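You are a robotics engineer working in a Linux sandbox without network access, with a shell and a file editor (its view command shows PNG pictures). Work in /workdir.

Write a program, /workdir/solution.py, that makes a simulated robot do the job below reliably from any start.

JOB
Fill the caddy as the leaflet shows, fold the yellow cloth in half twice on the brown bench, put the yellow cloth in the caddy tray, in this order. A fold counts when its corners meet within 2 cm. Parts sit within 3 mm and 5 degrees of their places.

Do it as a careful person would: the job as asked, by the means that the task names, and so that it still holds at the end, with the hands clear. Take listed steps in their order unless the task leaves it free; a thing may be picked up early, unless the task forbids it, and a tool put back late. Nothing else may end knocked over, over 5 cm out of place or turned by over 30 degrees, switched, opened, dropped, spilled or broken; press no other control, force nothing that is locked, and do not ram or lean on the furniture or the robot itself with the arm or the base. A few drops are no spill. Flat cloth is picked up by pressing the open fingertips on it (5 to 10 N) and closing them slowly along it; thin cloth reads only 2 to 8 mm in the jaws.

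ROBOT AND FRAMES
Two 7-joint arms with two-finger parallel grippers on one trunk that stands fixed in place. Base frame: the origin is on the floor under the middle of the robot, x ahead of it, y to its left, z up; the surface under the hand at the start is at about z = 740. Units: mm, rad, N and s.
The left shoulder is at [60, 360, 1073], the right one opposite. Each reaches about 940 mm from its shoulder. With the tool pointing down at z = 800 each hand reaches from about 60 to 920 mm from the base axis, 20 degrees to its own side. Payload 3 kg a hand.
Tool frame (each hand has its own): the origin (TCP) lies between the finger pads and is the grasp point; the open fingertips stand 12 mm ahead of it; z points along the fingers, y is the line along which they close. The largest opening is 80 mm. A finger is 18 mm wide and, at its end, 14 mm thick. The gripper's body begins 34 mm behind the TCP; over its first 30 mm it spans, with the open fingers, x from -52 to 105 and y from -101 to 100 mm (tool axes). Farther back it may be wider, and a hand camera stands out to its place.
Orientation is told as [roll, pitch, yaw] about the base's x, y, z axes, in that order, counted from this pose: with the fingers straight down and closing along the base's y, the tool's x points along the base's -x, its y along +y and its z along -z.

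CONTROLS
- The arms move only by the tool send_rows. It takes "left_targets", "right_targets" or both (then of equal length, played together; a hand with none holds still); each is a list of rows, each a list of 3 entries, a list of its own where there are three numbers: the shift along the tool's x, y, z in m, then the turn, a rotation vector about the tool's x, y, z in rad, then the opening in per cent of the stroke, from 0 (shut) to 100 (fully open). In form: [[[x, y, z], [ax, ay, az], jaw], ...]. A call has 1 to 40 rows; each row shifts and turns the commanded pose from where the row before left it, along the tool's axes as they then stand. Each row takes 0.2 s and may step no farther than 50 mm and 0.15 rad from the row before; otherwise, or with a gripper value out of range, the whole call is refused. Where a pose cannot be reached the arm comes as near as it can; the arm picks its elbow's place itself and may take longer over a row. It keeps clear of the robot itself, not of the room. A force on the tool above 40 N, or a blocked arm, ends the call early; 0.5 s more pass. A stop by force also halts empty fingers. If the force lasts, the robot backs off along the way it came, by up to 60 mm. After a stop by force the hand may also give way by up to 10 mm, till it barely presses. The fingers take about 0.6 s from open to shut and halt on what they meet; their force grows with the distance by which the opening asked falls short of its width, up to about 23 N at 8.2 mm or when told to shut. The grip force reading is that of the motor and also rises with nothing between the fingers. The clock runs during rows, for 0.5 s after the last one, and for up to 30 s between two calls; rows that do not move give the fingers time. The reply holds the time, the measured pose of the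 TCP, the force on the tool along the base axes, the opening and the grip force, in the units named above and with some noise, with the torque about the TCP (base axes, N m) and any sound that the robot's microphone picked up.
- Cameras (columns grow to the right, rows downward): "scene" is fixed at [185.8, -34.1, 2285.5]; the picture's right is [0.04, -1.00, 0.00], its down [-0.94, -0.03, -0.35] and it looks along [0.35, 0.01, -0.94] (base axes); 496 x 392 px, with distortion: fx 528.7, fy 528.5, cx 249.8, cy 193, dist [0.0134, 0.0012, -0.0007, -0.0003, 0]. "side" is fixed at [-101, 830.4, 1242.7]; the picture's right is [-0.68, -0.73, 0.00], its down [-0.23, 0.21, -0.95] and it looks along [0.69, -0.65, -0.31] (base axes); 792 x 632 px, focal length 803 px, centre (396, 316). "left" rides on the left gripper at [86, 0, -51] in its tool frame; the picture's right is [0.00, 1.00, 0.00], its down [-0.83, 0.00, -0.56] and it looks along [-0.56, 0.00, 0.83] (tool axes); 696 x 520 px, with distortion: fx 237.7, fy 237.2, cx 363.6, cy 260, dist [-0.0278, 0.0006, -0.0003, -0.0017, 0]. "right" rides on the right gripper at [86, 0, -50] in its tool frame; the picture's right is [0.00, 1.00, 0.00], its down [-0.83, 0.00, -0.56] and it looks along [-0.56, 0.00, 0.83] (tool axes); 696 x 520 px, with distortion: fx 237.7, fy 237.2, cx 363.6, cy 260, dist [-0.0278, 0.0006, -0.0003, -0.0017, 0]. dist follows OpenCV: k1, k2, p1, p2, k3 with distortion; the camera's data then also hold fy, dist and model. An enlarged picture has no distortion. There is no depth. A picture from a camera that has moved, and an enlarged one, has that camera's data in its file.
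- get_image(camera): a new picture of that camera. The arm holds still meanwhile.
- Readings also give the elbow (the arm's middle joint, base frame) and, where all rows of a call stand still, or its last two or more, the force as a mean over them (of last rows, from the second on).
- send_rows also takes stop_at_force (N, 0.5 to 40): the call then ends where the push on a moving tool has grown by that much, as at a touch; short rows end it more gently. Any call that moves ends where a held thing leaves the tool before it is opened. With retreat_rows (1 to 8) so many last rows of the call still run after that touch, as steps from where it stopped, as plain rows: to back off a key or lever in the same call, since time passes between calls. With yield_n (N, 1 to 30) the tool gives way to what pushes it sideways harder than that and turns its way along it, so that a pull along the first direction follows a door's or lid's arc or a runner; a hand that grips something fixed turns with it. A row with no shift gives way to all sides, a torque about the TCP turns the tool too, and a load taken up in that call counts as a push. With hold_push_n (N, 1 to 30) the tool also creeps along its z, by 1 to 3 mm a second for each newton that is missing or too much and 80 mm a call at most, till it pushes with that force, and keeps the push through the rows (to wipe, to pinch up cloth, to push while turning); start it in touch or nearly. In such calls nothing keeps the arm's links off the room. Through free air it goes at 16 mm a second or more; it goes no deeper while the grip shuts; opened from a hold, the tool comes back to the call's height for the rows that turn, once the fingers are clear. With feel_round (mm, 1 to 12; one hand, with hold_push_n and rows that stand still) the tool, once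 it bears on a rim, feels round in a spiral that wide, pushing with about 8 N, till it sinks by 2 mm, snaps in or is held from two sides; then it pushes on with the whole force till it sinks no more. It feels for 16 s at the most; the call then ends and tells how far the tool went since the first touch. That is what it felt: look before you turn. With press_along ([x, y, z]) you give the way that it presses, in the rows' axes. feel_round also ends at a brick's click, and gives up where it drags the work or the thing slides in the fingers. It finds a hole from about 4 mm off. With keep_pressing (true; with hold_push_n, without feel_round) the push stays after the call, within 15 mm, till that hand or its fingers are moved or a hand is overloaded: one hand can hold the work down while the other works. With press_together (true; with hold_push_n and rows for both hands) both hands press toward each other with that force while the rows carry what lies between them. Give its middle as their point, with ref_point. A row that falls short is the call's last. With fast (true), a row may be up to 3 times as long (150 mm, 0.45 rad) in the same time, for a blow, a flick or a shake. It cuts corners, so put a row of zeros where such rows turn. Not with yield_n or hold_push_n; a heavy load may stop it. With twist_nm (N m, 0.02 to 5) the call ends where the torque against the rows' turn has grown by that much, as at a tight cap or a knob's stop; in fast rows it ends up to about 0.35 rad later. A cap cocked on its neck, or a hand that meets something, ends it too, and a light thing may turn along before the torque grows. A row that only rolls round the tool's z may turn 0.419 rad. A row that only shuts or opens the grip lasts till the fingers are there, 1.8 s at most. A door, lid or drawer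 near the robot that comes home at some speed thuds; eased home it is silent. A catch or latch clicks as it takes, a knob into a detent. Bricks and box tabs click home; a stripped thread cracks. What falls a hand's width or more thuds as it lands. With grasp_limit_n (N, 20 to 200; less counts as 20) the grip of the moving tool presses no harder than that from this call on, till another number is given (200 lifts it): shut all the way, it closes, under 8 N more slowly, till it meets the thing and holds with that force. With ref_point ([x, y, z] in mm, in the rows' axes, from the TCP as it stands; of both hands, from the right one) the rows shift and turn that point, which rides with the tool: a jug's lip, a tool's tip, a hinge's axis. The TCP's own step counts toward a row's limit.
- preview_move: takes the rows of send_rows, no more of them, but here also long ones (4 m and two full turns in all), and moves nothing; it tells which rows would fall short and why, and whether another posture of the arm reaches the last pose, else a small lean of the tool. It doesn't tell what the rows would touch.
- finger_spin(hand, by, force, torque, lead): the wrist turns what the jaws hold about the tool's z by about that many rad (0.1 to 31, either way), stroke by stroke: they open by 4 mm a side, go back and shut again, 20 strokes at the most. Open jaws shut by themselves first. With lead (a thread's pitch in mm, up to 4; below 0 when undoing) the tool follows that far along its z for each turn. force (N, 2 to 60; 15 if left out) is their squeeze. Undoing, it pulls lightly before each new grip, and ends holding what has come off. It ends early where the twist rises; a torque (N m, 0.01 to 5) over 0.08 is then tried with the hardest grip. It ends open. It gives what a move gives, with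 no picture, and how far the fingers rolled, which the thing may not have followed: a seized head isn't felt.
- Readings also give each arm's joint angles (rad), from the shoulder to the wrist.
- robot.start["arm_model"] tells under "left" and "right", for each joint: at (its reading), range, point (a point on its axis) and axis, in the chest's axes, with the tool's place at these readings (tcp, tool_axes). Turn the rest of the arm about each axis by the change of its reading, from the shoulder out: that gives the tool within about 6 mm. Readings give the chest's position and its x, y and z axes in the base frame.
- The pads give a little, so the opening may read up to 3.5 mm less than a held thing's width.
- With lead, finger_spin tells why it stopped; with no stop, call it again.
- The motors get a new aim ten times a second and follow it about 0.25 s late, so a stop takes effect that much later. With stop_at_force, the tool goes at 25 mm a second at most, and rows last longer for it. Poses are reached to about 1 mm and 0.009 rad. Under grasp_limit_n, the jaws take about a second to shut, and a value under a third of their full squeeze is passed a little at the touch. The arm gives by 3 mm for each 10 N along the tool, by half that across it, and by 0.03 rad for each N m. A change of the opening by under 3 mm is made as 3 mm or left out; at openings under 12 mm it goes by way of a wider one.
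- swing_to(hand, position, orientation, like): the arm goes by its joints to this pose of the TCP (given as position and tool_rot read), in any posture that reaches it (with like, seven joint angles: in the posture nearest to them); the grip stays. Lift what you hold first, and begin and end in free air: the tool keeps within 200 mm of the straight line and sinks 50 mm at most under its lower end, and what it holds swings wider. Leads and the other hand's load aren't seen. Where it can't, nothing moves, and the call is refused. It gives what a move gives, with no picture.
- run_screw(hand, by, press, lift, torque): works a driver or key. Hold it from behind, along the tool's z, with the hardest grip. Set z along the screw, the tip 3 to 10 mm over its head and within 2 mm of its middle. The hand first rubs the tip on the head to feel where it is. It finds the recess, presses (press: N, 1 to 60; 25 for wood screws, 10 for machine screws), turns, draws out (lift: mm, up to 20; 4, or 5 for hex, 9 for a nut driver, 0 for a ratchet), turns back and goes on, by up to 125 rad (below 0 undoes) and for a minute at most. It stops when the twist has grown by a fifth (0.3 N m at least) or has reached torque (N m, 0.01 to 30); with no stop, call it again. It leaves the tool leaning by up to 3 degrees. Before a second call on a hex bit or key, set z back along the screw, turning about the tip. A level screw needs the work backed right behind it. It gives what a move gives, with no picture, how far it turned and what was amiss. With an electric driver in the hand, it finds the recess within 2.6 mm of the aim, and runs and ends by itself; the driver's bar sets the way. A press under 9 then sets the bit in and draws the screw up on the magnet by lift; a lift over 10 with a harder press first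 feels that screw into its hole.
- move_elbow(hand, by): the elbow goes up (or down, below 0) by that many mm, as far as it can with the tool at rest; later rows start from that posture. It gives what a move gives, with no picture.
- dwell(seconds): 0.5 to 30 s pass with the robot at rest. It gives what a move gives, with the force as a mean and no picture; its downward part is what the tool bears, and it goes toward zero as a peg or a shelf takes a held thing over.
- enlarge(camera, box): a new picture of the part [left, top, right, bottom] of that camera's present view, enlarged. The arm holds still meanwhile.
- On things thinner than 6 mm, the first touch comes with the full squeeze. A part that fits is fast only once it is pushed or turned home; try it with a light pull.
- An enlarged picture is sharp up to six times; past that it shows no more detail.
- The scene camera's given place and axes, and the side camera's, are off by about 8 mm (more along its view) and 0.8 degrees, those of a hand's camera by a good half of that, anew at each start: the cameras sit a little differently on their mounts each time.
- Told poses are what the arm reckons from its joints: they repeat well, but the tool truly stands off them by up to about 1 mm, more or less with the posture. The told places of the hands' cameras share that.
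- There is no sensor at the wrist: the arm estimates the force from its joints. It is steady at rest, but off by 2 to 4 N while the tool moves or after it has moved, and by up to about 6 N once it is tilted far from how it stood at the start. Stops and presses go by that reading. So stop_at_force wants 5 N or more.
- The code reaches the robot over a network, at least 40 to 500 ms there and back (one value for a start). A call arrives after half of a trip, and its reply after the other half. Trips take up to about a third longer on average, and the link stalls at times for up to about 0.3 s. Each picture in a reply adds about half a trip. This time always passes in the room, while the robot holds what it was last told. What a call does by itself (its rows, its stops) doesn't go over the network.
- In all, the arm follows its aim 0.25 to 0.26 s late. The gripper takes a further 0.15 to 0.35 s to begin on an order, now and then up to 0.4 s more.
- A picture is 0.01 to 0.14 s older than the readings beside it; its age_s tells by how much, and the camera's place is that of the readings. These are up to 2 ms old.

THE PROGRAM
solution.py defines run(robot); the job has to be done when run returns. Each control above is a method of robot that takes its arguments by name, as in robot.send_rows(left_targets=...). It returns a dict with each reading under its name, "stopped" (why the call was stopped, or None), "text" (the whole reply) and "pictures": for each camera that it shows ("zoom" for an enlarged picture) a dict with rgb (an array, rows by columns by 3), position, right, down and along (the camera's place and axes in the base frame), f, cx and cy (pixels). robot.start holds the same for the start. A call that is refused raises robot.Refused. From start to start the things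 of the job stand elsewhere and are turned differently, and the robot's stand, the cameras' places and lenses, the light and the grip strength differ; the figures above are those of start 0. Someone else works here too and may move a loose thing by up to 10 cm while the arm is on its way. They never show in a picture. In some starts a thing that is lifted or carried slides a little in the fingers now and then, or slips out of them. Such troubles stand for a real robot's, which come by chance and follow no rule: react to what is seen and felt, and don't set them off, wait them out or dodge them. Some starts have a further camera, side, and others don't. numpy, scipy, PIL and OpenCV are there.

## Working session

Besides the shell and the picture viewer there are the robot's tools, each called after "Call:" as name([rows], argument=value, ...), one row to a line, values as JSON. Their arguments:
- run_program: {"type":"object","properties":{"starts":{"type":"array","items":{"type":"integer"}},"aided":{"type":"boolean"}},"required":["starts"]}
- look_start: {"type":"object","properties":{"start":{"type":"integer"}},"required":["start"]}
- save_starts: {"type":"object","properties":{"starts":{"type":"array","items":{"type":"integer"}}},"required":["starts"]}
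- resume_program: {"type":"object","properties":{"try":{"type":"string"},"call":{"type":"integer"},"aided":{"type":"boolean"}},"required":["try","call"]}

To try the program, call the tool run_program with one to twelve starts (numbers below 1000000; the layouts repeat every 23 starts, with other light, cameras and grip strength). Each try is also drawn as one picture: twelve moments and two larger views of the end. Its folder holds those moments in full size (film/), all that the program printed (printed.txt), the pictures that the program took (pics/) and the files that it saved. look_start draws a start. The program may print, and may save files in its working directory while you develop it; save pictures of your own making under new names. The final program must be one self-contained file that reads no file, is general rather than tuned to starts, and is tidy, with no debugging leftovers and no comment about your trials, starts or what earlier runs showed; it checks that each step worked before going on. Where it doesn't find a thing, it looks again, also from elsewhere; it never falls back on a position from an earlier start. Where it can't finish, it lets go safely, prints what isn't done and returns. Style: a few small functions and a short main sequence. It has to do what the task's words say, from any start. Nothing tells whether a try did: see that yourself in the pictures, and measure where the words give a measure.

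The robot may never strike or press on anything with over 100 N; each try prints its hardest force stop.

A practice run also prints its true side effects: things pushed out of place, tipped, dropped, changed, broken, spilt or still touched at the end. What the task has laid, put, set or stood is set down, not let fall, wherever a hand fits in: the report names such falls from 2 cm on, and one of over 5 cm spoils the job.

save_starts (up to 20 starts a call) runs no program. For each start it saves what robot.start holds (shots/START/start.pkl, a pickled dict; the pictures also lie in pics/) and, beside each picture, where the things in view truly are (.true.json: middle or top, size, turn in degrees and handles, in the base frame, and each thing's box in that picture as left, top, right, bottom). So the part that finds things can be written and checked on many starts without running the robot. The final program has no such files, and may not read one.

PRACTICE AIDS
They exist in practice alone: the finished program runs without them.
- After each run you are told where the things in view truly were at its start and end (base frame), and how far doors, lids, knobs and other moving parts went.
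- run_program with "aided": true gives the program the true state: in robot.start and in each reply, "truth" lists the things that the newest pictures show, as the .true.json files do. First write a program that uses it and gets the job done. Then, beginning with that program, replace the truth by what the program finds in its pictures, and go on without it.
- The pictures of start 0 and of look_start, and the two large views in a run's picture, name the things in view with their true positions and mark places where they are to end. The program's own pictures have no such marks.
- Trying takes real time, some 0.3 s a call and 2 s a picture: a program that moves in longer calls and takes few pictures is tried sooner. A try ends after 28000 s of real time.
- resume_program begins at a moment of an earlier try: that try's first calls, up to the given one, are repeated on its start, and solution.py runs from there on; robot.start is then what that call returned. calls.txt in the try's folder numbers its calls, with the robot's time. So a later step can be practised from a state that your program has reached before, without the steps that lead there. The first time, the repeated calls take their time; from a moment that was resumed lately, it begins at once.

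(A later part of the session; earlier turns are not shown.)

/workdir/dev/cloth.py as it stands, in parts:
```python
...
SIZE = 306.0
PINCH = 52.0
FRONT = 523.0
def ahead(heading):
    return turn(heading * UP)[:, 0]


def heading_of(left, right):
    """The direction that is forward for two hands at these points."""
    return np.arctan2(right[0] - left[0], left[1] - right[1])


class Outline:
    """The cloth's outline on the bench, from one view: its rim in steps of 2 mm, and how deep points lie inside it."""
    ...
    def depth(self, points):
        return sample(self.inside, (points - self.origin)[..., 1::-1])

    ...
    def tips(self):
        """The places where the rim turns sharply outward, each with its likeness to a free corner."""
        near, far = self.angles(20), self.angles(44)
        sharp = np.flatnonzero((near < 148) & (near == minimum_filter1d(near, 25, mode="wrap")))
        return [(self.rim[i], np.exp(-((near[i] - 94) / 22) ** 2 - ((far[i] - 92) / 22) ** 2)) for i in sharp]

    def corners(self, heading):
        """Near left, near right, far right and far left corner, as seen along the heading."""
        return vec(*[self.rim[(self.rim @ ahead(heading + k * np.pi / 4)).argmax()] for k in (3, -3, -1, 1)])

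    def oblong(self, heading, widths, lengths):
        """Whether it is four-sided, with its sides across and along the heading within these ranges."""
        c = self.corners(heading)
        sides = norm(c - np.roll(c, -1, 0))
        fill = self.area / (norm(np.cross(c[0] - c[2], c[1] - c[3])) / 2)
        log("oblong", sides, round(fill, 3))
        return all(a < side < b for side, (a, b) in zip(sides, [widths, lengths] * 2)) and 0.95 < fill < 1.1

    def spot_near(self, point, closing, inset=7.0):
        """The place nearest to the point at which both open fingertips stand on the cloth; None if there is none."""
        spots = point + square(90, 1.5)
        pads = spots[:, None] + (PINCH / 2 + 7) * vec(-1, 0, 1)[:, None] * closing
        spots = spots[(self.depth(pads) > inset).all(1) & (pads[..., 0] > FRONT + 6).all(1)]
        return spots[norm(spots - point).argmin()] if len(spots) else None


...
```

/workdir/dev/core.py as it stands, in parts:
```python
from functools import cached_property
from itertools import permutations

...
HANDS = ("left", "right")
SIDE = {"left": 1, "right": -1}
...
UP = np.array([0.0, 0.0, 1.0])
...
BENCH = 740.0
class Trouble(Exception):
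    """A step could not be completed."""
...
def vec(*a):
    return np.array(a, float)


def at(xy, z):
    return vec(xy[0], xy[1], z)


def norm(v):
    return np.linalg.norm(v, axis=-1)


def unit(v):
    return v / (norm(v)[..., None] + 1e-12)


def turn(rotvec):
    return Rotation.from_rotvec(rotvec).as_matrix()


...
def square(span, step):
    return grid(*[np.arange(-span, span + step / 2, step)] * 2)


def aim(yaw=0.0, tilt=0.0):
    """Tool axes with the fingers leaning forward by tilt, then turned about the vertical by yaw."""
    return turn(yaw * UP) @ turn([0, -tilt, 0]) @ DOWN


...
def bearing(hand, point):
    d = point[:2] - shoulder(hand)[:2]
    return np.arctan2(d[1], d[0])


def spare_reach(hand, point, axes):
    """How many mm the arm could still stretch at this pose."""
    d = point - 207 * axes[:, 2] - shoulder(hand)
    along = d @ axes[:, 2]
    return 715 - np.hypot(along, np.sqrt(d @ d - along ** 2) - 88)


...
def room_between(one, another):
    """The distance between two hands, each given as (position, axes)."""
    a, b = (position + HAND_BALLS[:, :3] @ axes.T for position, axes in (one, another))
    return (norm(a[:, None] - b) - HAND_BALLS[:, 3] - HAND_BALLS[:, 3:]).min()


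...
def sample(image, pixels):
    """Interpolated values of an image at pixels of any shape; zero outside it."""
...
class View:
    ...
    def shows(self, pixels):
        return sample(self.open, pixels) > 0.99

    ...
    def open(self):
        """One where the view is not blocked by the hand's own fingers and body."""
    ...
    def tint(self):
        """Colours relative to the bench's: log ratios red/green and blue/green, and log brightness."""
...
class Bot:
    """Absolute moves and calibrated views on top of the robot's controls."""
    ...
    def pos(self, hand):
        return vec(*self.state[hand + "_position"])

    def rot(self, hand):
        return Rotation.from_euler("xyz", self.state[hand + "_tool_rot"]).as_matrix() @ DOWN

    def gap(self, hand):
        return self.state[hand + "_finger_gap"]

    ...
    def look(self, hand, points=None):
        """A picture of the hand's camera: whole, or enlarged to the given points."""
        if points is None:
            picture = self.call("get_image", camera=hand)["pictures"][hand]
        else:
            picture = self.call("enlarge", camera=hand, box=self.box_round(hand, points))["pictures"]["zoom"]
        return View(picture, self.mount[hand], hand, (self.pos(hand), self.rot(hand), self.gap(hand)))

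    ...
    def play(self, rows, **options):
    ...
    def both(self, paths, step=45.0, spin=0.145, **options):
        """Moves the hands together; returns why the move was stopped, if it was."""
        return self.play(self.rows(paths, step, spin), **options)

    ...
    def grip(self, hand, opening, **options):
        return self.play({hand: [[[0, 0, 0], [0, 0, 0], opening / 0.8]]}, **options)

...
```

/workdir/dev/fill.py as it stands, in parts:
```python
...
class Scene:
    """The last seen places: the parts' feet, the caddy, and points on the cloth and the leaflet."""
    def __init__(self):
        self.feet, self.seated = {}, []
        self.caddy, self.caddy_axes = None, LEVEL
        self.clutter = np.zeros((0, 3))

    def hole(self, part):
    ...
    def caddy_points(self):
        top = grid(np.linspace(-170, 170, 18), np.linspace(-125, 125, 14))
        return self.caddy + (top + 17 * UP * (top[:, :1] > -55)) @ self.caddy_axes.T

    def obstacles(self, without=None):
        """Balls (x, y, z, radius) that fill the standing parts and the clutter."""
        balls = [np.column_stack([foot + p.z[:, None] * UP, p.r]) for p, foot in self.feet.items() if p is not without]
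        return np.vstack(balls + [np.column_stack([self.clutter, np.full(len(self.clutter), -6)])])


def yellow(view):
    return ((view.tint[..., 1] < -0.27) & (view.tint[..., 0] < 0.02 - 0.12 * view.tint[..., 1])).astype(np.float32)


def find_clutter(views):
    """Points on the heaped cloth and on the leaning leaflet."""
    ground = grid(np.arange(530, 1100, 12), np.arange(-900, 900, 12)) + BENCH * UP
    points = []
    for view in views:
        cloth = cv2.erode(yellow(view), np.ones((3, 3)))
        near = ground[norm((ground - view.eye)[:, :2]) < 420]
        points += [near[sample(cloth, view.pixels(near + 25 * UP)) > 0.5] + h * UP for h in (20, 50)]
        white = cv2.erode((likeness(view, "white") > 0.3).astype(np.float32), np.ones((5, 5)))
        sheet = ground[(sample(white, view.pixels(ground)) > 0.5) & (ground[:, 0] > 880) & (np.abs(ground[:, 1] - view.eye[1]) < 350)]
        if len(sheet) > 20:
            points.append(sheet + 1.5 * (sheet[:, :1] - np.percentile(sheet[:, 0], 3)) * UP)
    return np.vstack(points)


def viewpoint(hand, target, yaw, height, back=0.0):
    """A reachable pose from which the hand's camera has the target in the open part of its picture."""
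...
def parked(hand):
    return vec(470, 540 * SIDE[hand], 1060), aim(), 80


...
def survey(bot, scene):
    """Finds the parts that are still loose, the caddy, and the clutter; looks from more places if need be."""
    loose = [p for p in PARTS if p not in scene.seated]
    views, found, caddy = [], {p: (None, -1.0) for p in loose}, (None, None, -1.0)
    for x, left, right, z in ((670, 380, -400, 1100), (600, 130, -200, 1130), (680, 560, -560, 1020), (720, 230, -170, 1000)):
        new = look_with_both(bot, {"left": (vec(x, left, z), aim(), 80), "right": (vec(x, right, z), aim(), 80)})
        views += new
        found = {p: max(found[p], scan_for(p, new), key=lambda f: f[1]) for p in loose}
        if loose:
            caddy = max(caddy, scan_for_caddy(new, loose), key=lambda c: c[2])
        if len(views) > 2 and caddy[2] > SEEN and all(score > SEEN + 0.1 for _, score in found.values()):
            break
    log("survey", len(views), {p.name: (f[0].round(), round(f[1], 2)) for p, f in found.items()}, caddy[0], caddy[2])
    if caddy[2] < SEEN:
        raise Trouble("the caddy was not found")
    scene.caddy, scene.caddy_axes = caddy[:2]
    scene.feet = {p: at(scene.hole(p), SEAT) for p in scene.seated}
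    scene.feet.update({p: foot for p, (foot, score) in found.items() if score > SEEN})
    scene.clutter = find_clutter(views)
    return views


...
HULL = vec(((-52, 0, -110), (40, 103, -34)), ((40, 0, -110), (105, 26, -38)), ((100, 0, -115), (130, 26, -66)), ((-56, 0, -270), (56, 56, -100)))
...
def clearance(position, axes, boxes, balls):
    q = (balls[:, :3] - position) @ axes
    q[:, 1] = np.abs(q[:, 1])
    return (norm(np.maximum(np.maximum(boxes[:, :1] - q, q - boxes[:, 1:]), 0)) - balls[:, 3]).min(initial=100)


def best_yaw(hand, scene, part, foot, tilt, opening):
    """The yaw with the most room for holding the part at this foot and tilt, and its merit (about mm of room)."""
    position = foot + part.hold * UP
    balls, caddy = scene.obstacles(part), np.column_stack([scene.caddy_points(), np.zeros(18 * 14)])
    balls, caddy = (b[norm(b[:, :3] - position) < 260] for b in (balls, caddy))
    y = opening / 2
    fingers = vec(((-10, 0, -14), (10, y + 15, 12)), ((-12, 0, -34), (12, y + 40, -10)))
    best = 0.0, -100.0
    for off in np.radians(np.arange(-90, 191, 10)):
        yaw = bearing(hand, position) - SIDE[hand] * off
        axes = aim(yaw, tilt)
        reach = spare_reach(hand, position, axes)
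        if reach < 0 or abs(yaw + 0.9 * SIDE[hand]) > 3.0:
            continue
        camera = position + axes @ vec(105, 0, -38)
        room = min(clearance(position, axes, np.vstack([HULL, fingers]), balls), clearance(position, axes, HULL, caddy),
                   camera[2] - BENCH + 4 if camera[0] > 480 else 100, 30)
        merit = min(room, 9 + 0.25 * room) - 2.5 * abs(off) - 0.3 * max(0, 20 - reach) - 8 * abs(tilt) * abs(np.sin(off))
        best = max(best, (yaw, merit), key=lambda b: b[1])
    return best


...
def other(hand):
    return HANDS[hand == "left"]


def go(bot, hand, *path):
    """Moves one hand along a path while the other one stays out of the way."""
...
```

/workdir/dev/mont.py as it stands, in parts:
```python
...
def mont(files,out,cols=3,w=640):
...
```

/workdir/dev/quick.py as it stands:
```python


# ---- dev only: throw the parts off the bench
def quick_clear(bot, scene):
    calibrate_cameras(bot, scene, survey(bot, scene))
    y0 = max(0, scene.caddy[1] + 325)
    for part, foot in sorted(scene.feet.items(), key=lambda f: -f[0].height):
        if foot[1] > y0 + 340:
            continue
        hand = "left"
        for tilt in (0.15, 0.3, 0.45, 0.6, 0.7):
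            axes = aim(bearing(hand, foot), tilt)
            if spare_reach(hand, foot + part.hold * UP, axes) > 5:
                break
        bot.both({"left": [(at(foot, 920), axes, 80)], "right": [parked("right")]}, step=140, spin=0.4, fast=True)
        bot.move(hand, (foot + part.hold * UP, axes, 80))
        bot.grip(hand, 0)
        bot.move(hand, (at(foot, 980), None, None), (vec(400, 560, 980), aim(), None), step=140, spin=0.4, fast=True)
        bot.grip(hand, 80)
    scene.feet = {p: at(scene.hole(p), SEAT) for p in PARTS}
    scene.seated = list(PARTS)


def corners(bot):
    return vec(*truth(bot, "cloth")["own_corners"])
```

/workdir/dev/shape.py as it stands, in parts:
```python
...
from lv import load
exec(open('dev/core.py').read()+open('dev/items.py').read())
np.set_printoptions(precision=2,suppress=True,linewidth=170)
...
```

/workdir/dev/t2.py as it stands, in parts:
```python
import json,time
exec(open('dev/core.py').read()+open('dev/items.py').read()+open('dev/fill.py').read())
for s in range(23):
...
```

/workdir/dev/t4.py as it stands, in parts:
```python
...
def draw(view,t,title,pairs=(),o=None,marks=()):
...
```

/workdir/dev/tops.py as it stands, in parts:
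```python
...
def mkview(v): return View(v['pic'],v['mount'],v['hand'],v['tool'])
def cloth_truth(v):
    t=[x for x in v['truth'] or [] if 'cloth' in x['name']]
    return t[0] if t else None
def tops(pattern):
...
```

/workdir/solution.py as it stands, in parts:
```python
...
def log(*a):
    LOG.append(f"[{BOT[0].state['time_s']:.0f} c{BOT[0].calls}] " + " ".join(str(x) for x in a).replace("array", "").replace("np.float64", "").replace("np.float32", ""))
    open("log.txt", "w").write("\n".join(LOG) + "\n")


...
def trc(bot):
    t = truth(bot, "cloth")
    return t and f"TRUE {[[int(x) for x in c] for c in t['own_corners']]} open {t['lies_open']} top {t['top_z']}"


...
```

View /workdir/dev/m.png

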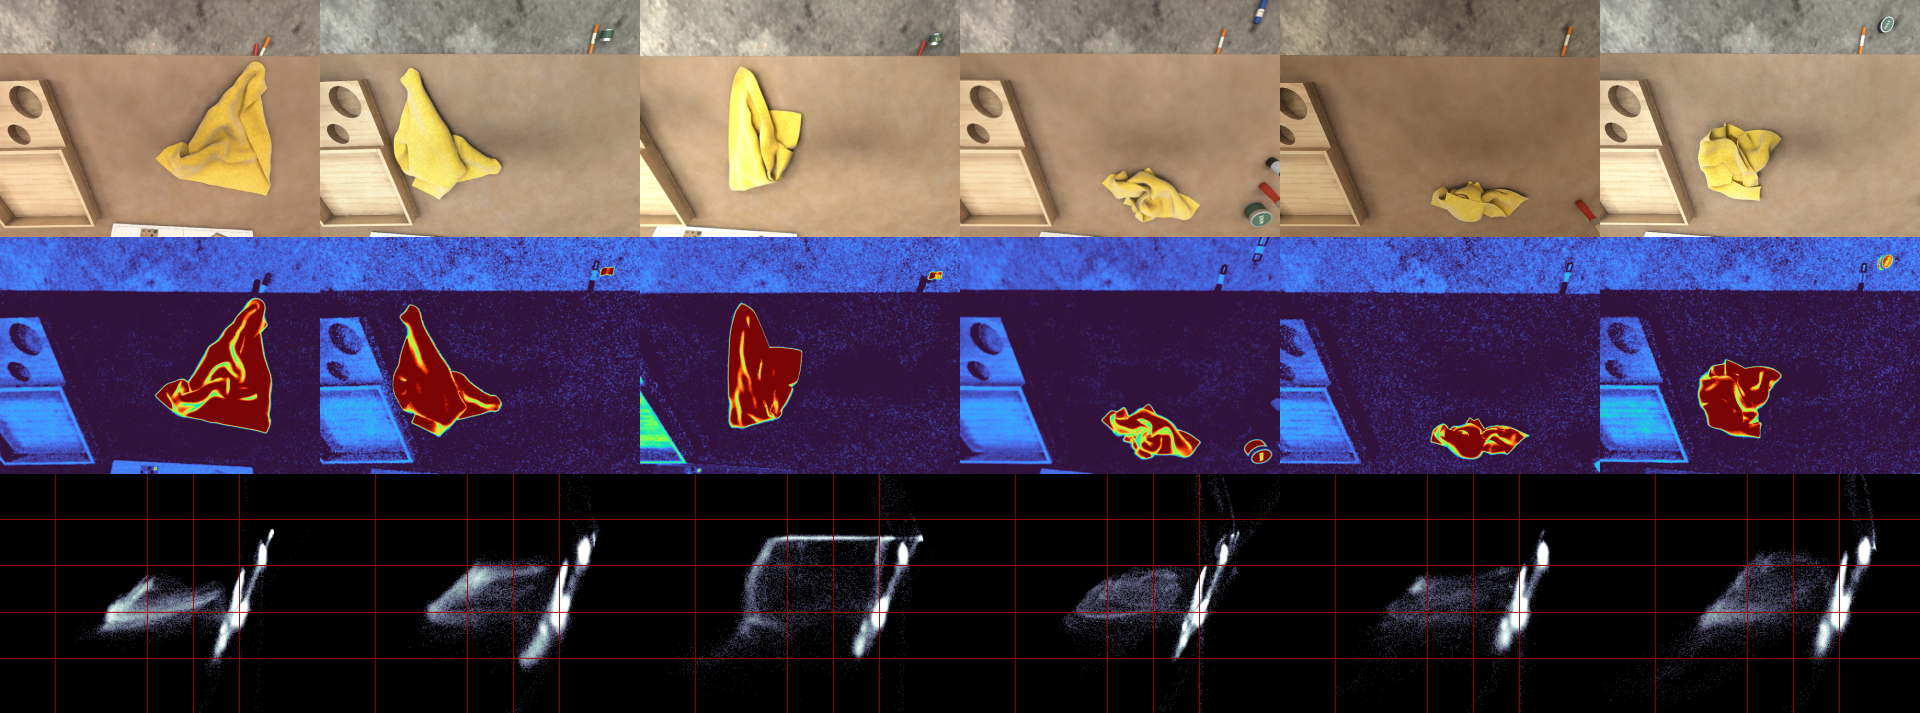

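```bash
cd /workdir && python - <<'E'
s=open('dev/fill.py').read()
old=s[s.index("def yellow(view):"):s.index("def find_clutter")]
new='''def yellow(view):
    red, blue = view.tint[..., 0], view.tint[..., 1]
    return ((blue + 0.5 * red < -0.14) & (-0.22 < red) & (red < 0.03 - 0.12 * blue)).astype(np.float32)


'''
open('dev/fill.py','w').write(s.replace(old,new))
s=open('dev/cloth.py').read()
s=s[:s.index("    def spot_near")]
s+='''    def spot_near(self, point, heading, turns=(0.0,)):
        """The place nearest to the point, and the closing direction, at which both open fingertips stand on the cloth."""
        spots, best = point + square(81, 1.5), (1000.0, point, heading)
        for closing in heading + vec(*turns):
            pads = spots[:, None] + (PINCH / 2 + 7) * vec(-1, 0, 1)[:, None] * ahead(closing)
            fits = (self.depth(pads) > 7).all(1) & (pads[..., 0] > FRONT + 6).all(1)
            cost = norm(spots - point) + 16 * abs(closing - heading) + 1000 * ~fits
            best = min(best, (cost.min(), spots[cost.argmin()], closing), key=lambda b: b[0])
        return best[1:]


def opening_grips(cloth, held):
    """Grips {hand: (place, closing direction)} by which to open the cloth out, the most promising first.

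    A heap is best taken by its two ends, anything wider by the free corners of a long edge; held is where the hands last let go."""
    heap = cloth.area < 0.33 * SIZE ** 2
    pairs = []
    for (a, a_free), (b, b_free) in permutations(cloth.tips(), 2):
        heading, length = heading_of(a, b), norm(a - b)
        beside = (cloth.points - a) @ ahead(heading)
        outside = min((beside > 0).mean(), (beside < 0).mean())
        again = sum(min((norm(p[:2] - h[:2]) for h in held), default=100) < 75 for p in (a, b))
        merit = (length + 0.5 * norm(vec(a, b) - cloth.middle).sum()) / SIZE + 0.25 * (a_free + b_free) - 0.15 * again ** 2 - 0.05 * abs(heading)
        if abs(heading) < 1.85 and length > 170 and (heap or length < SIZE + 25):
            pairs.append((merit - (0 if heap else 3 * outside), heading, a, b))
    for merit, heading, *tips in sorted(pairs, key=lambda p: -p[0]):
        yield {h: cloth.spot_near(tip, heading, np.radians([0, -30, 30, -60, 60, -90, 90])) for h, tip in zip(HANDS, tips)}


# ---------------------------------------------------------------- holding the cloth

def tool_at(tip, axes, opening=0.0):
    """The tool's pose with the lowest edge of its fingertips at the height of tip."""
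    return tip - 12 * axes[:, 2] + (9 * abs(axes[2, 0]) + (opening / 2 + 14) * abs(axes[2, 1])) * UP, axes, opening


def cloth_axes(hand, closing, tilt, lean=0.0):
    """Tool axes that close in this direction, with the wrist tilted outward and leaning back."""
    return turn(-lean * ahead(closing + np.pi / 2)) @ aim(closing - SIDE[hand] * np.pi / 2, tilt)


def best_tilt(hand, scene, places):
    """The tilt that suits all the places (point, closing direction, lean), and by how many mm."""
    balls = scene.fixtures()

    def spare(tilt):
        poses = [tool_at(at(point, BENCH + 2), cloth_axes(hand, closing, tilt, lean))[:2] for point, closing, lean in places]
        return min(min(spare_reach(hand, *pose), clearance(*pose, HULL, balls) - 5, 18) for pose in poses)

    tilt = max(np.arange(-0.6, 0.39, 0.05), key=lambda t: spare(t) - 8 * abs(t - 0.15))
    return tilt, spare(tilt)


class Hold:
    """Both hands on the cloth, side by side: where they are, and the moves that keep them so."""

    def __init__(self, bot, scene, grips, lay_end=None):
        self.bot, self.grips = bot, grips
        left, right = (grips[h][0] for h in HANDS)
        self.middle, self.heading, self.span = (left + right) / 2, heading_of(left, right), norm(left - right)
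        self.tilt, self.spare = {}, 100.0
        for h in HANDS:
            places = [(*grips[h], 0.0)] + ([(self.side(h, *lay_end[:2]), *lay_end[1:])] if lay_end else [])
            self.tilt[h], spare = best_tilt(h, scene, places)
            twist = SIDE[h] * (bearing(h, grips[h][0]) - grips[h][1]) + np.pi / 2
            self.spare = min(self.spare, spare, 100 * (2.3 - abs(twist - 0.9)))
        self.spare = min(self.spare, room_between(*[pose[:2] for pose in self.over(0).values()]) - 10)

    def side(self, hand, middle, heading):
        return middle + SIDE[hand] * self.span / 2 * ahead(heading + np.pi / 2)

    def over(self, height):
        """The open hands this high over the places of the grips."""
        return {h: tool_at(at(place, BENCH + height), cloth_axes(h, closing, self.tilt[h]), PINCH) for h, (place, closing) in self.grips.items()}

    def move(self, *stations, opening=0.0, **options):
        """Carries the hold through stations (middle, heading, height, lean); returns why it was stopped, if it was."""
        poses = []
        for middle, heading, height, lean in stations:
            start = self.middle, self.heading
            for t in np.linspace(0, 1, 2 + int(abs(heading - self.heading) / 0.25))[1:]:
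                self.middle, self.heading = start[0] + t * (middle - start[0]), start[1] + t * (heading - start[1])
                poses.append({h: tool_at(at(self.side(h, self.middle, self.heading), BENCH + height),
                                         cloth_axes(h, self.heading, self.tilt[h], lean), opening) for h in HANDS})
        return follow(self.bot, poses, **options)

    def stretch(self, station):
        """Draws the hands apart till the cloth between them is taut."""
        self.span = 430.0
        self.move(station, step=2.5, stop_at_force=6)
        self.span = norm(np.subtract(*[self.bot.pos(h) + 12 * self.bot.rot(h)[:, 2] for h in HANDS])) - 7
        log("stretched", round(self.span), gaps(self.bot), trc(self.bot))

    def let_go(self, height, lean):
        """Opens the fingers, strokes the pleat they held down flat, and lifts them."""
        self.bot.both({h: [(None, None, 26)] for h in HANDS})
        end = self.middle + 42 * ahead(self.heading)
        self.move((end, self.heading, height, lean), opening=26, step=14)
        self.move((end - 10 * ahead(self.heading), self.heading, 120, lean), opening=26)


def gaps(bot):
    return [round(bot.gap(h), 1) for h in HANDS]


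def holds_cloth(bot, hand):
    return bot.jaw[hand] == 0 and bot.gap(hand) > 0.8


def follow(bot, poses, **options):
    """Moves through poses {hand: (position, axes, opening)}, and checks that the hands arrive and keep what they held."""
    holding = [h for h in poses[0] if holds_cloth(bot, h) and poses[-1][h][2] == 0]
    stopped = bot.both({h: [pose[h] for pose in poses] for h in poses[0]}, **options)
    if not all(holds_cloth(bot, h) for h in holding):
        raise Trouble("the cloth slipped out")
    if "stop_at_force" not in options and max(norm(bot.pos(h) - pose[0]) for h, pose in poses[-1].items()) > 12:
        log("SHORT", {h: (bot.pos(h), pose[0]) for h, pose in poses[-1].items()}, bot.state["text"][-300:])
        raise Trouble(f"a hand did not get there: {stopped}")


def press(bot, hands, openings):
    """Runs the fingers through the openings while their tips press on the cloth."""
    bot.play({h: [[[0, 0, 0], [0, 0, 0], opening / 0.8] for opening in openings] for h in hands}, hold_push_n=10)


def raised(bot, height):
    return {h: (at(bot.pos(h), max(bot.pos(h)[2], BENCH + height)), None, bot.jaw[h]) for h in HANDS}


def pinch(bot, cloth, high, low, thinnest=1.0):
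    """Pinches up the cloth with the hands of these poses, provided that it still lies as it was seen."""
    follow(bot, [raised(bot, 150)] + [{h: high.get(h, parked(h)) for h in HANDS}] * 2)
    view = bot.look(next(iter(high)))
    pixels = view.pixels(cloth.points[cloth.depth(cloth.points) > 6])
    still = sample(yellow(view), pixels[view.shows(pixels)]).mean()
    log("still", still)
    if still < 0.85:
        raise Trouble("the cloth has been moved")
    follow(bot, [low, low], step=30)
    press(bot, low, [PINCH] * 4 + list(np.linspace(PINCH, 0, 8)))
    log("pinched", gaps(bot), [round(bot.pos(h)[2] - low[h][0][2], 1) for h in low], trc(bot))
    if min(bot.gap(h) for h in low) < thinnest:
        press(bot, low, np.linspace(0, PINCH, 5))
        raise Trouble("the pinch did not take")


# ---------------------------------------------------------------- opening out and folding

def see_cloth(bot, scene, near):
    """The cloth's outline from above; the left hand looks where it is expected, then round about."""
    for place in (near, near, scene.work, scene.work + [60, 300, 0], scene.work - [0, 300, 0]):
        pose = viewpoint("left", at(place, 0) - [30, 0, 0], 0.0, 1080)
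        follow(bot, [raised(bot, 140)] + [{"left": pose, "right": (vec(500, min(pose[0][1] - 340, -330), 1060), aim(), 80)}] * 2)
        try:
            cloth = Outline(bot.look("left"), place)
            if norm(cloth.middle[:2] - place[:2]) < 150:
                cloth = Outline(bot.look("left", cloth.middle + 1.1 * (cloth.rim - cloth.middle)), cloth.middle, reach=300)
                log("SEEN", round(cloth.area / SIZE ** 2, 2), cloth.whole, trc(bot))
                if cloth.whole:
                    return cloth
            near[:] = cloth.middle
        except Trouble:
            pass
    raise Trouble("the cloth was not found")


def lay_out(bot, scene, cloth, hold):
    """Lifts the cloth, stretches it and draws it over the bench's front edge; returns where the hands let go."""
    pinch(bot, cloth, hold.over(130), hold.over(12))
    hold.span -= 3
    front, end = at((FRONT - 45, scene.work[1]), 0), at((FRONT + 272, scene.work[1]), 0)
    between = (hold.middle + scene.work) / 2 - [60, 0, 0]
    hold.move((hold.middle, hold.heading, 90, 0), (between, hold.heading, 250, 0))
    hold.tilt = dict.fromkeys(HANDS, 0.2)
    hold.move((front + [90, 0, 0], 0, 330, 0))
    hold.stretch((hold.middle, 0, 330, 0))
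    hold.tilt = {h: best_tilt(h, scene, [(hold.side(h, end + [42, 0, 0], 0), 0, 0.25)])[0] for h in HANDS}
    hold.move((front, 0, 340, 0), (front, 0, 150, 0), (end - [95, 0, 0], 0, 40, 0.15), (end, 0, 12, 0.25), step=24)
    held = [bot.pos(h) + [25, 0, 0] for h in HANDS]
    hold.let_go(8, 0.25)
    return held


def drag_out(bot, scene, hand):
    """Lays the cloth that hangs from one hand out along the middle of the work place, and lets go."""
    axes = aim(-0.6 * SIDE[hand], 0.2)
    stations = [(bot.pos(hand), bot.rot(hand))] + [(vec(x, scene.work[1], BENCH + z), axes) for x, z in ((FRONT + 20, 400), (FRONT + 290, 30))]
    bot.grip(other(hand), 60)
    follow(bot, [{other(hand): raised(bot, 200)[other(hand)]}, {other(hand): parked(other(hand))}])
    follow(bot, [{hand: raised(bot, 200)[hand]}] + [{hand: (*station, 0)} for station in stations[1:]], step=30)
    held = [bot.pos(hand)]
    bot.move(hand, *[(None, None, 60)] * 3, (at(bot.pos(hand), BENCH + 150), None, None))
    return held


def shake_out(bot, scene, cloth, held):
    """Takes the cloth by the tip that lies farthest out, with the hand that reaches it best, and lays it anew."""
    for tip, _ in sorted(cloth.tips(), key=lambda t: -norm(t[0] - np.mean([cloth.middle, *held], 0))):
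        inward = cloth.middle - tip
        place, closing = cloth.spot_near(tip, np.arctan2(inward[1], inward[0]), np.radians([0, -30, 30, -60, 60]))
        for hand in sorted(HANDS, key=lambda h: -SIDE[h] * place[1]):
            closing = (closing - bearing(hand, place) + np.pi / 2) % np.pi - np.pi / 2 + bearing(hand, place)
            tilt, spare = best_tilt(hand, scene, [(place, closing, 0)])
            if spare > 0:
                pinch(bot, cloth, *[{hand: tool_at(at(place, BENCH + z), cloth_axes(hand, closing, tilt), PINCH)} for z in (130, 12)])
                return drag_out(bot, scene, hand)
    raise Trouble("the cloth is out of reach")


def fold(bot, scene, cloth, ends, middle, heading, layers):
    """Lifts the cloth by the line between the two ends, so that its halves hang together, and lays it down round middle."""
    hang = SIZE / 2 - PINCH / 2
    end = middle + (SIZE / 4 - 18) * ahead(heading)
    hold = Hold(bot, scene, {h: (e, heading_of(*ends)) for h, e in zip(HANDS, ends)}, (end + 42 * ahead(heading), heading, 0.15))
    log("fold", hold.tilt, hold.spare, np.degrees(hold.heading), hold.span, ends)
    pinch(bot, cloth, hold.over(130), hold.over(12))
    hold.span -= 2
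    hold.move((hold.middle, hold.heading, hang + 28, 0), step=20)
    hold.move((end - 215 * ahead(heading), heading, hang + 28, 0), step=25, spin=0.1)
    log("hang", gaps(bot), trc(bot))
    hold.move(*[(end - back * ahead(heading), heading, z, lean) for back, z, lean in
                ((205, hang + 10, 0), (125, hang - 25, 0), (0, 7 + 2 * layers, 0.15))], step=14)
    log("laid", gaps(bot), trc(bot))
    hold.let_go(4 + 2.5 * layers, 0.15)


def first_fold(bot, scene, cloth):
    near_left, near_right, far_right, far_left = cloth.corners(0)
    ends = [cloth.rim[norm(cloth.rim - near - SIZE / 2 * unit(far - near)).argmin()] for near, far in ((near_left, far_left), (near_right, far_right))]
    inward = 11 * unit(ends[1] - ends[0])
    fold(bot, scene, cloth, (ends[0] + inward, ends[1] - inward), at((FRONT + 165, scene.work[1]), 0), SLANT, 2)


def second_fold(bot, scene, cloth):
    c = cloth.corners(SLANT)
    ends = [cloth.rim[norm(cloth.rim - (a + b) / 2).argmin()] for a, b in (c[2:], c[:2])]
    inward = 11 * unit(ends[1] - ends[0])
    fold(bot, scene, cloth, (ends[0] + inward, ends[1] - inward), at((FRONT + 160, scene.work[1] - 30), 0), 0.0, 4)


SLANT = np.radians(25)


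def open_out(bot, scene, cloth, held, stuck):
    """One step toward a flat cloth; returns where the hands let go."""
    if not stuck:
        for grips in islice(opening_grips(cloth, held), 8):
            hold = Hold(bot, scene, grips)
            log("grips", {h: (g[0][:2].round(), round(np.degrees(g[1]))) for h, g in grips.items()}, round(hold.spare), hold.tilt)
            if hold.spare > 0:
                return lay_out(bot, scene, cloth, hold)
    log("shake out")
    return shake_out(bot, scene, cloth, held)


def recover(bot, scene):
    """Lays down whatever cloth a hand still holds."""
    for hand in HANDS:
        if holds_cloth(bot, hand):
            try:
                return drag_out(bot, scene, hand)
            except Trouble as trouble:
                log("TROUBLE in recover", trouble)
    return []


def fold_cloth(bot, scene):
    """Opens the cloth out and folds it twice, looking after each step; returns its outline."""
    whole, half = (SIZE - 12, SIZE + 22), (SIZE / 2 - 30, SIZE / 2 + 12)
    folds, held, areas, near = 0, [], [], scene.cloth.copy()
    for _ in range(STEPS):
        cloth = see_cloth(bot, scene, near)
        try:
            if folds == 2 and cloth.oblong(0, half, half):
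                return cloth
            if folds and cloth.oblong(SLANT, whole, half):
                folds, areas = 2, []
                second_fold(bot, scene, cloth)
            elif cloth.oblong(0, whole, (SIZE - 62, SIZE + 10)):
                folds, areas = 1, []
                first_fold(bot, scene, cloth)
            else:
                stuck = len(areas) > 2 and cloth.area < min(1.05 * areas[-3], 0.6 * SIZE ** 2)
                folds, areas = 0, [] if stuck else areas + [cloth.area]
                held = open_out(bot, scene, cloth, held, stuck)
            near = scene.work.copy()
        except Trouble as trouble:
            log("TROUBLE", trouble, gaps(bot), trc(bot))
            held = recover(bot, scene) or held
    raise Trouble("the cloth is not folded")
'''
open('dev/cloth.py','w').write(s)
s=open('dev/core.py').read()
s=s.replace("from itertools import permutations","from itertools import islice, permutations")
open('dev/core.py','w').write(s)
s=open('dev/fill.py').read()
s=s.replace('''        self.clutter = np.zeros((0, 3))
''','''        self.heap = self.leaflet = np.zeros((0, 3))

    @property
    def cloth(self):
        return np.median(self.heap, axis=0) if len(self.heap) else self.work

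    @property
    def work(self):
        """The middle of the free place beside the caddy."""
        return vec(self.caddy[0] - 45, max(0, self.caddy[1] + 340), BENCH)
''').replace('''        return np.vstack(balls + [np.column_stack([self.clutter, np.full(len(self.clutter), -6)])])
''','''        return np.vstack(balls + [as_balls(self.heap, -6), as_balls(self.leaflet, -6)])

    def fixtures(self):
        """Balls that fill all but the cloth."""
        parts = [np.column_stack([foot + p.z[:, None] * UP, p.r]) for p, foot in self.feet.items()]
        return np.vstack(parts + [as_balls(self.caddy_points(), 0), as_balls(self.leaflet, 0)])


def as_balls(points, radius):
    return np.column_stack([points, np.full(len(points), radius)])
''').replace('''    points = []
    for view in views:''','''    heap, leaflet = [np.zeros((0, 3))], [np.zeros((0, 3))]
    for view in views:''').replace("        points += [near[","        heap += [near[").replace("            points.append(sheet","            leaflet.append(sheet").replace("    return np.vstack(points)\n","    return np.vstack(heap), np.vstack(leaflet)\n").replace("scene.clutter = find_clutter(views)","scene.heap, scene.leaflet = find_clutter(views)").replace("np.column_stack([scene.caddy_points(), np.zeros(18 * 14)])","as_balls(scene.caddy_points(), 0)")
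open('dev/fill.py','w').write(s)
s=open('dev/quick.py').read()
s=s.replace("if foot[1] > y0 + 340:","if foot[1] > y0 + 420:")
open('dev/quick.py','w').write(s)
E
grep -n "clutter" dev/fill.py dev/items.py
cat > dev/c6.py <<'E'


STEPS = 7


def run(robot):
    bot = Bot(robot)
    scene = Scene()
    quick_clear(bot, scene)
    log("CLEARED", len(scene.leaflet), scene.leaflet.min(0, initial=9999), scene.cloth)
    fold_cloth(bot, scene)
    log("FOLDED", trc(bot))
E
cat > dev/b.sh <<'E'
cd /workdir; f=""; for n in "$@"; do f="$f dev/$n.py"; done; cat $f > solution.py && python -c "import solution" && wc -l solution.py
E
sh dev/b.sh core items fill cloth quick c6 dbg
cd dev && python - <<'E'
from t4 import *
ims=[]
for r,v in tops('00[89]_*')[:48]:
    if v['call'] in (126,128,62,69,82,55,60,90) : continue
    view=mkview(v); t=cloth_truth(v); t0=time.time()
    o=Outline(view,vec(*t['centre'])); g=next(opening_grips(o,[]),{})
    pairs=[(p-33*ahead(c),p+33*ahead(c)) for p,c in g.values()]
    ims.append(draw(view,t,f"{r[9:]} c{v['call']} {o.area/SIZE**2:.2f} {o.whole}",pairs,o))
print(time.time()-t0); mont(ims[:32],'/workdir/dev/m.png',8,230)
E
```

```text
dev/fill.py:30:        """Balls (x, y, z, radius) that fill the standing parts and the clutter."""
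dev/fill.py:49:def find_clutter(views):
dev/fill.py:83:    """Finds the parts that are still loose, the caddy, and the clutter; looks from more places if need be."""
dev/fill.py:100:    scene.heap, scene.leaflet = find_clutter(views)
1386 solution.py
0.09013199806213379
```

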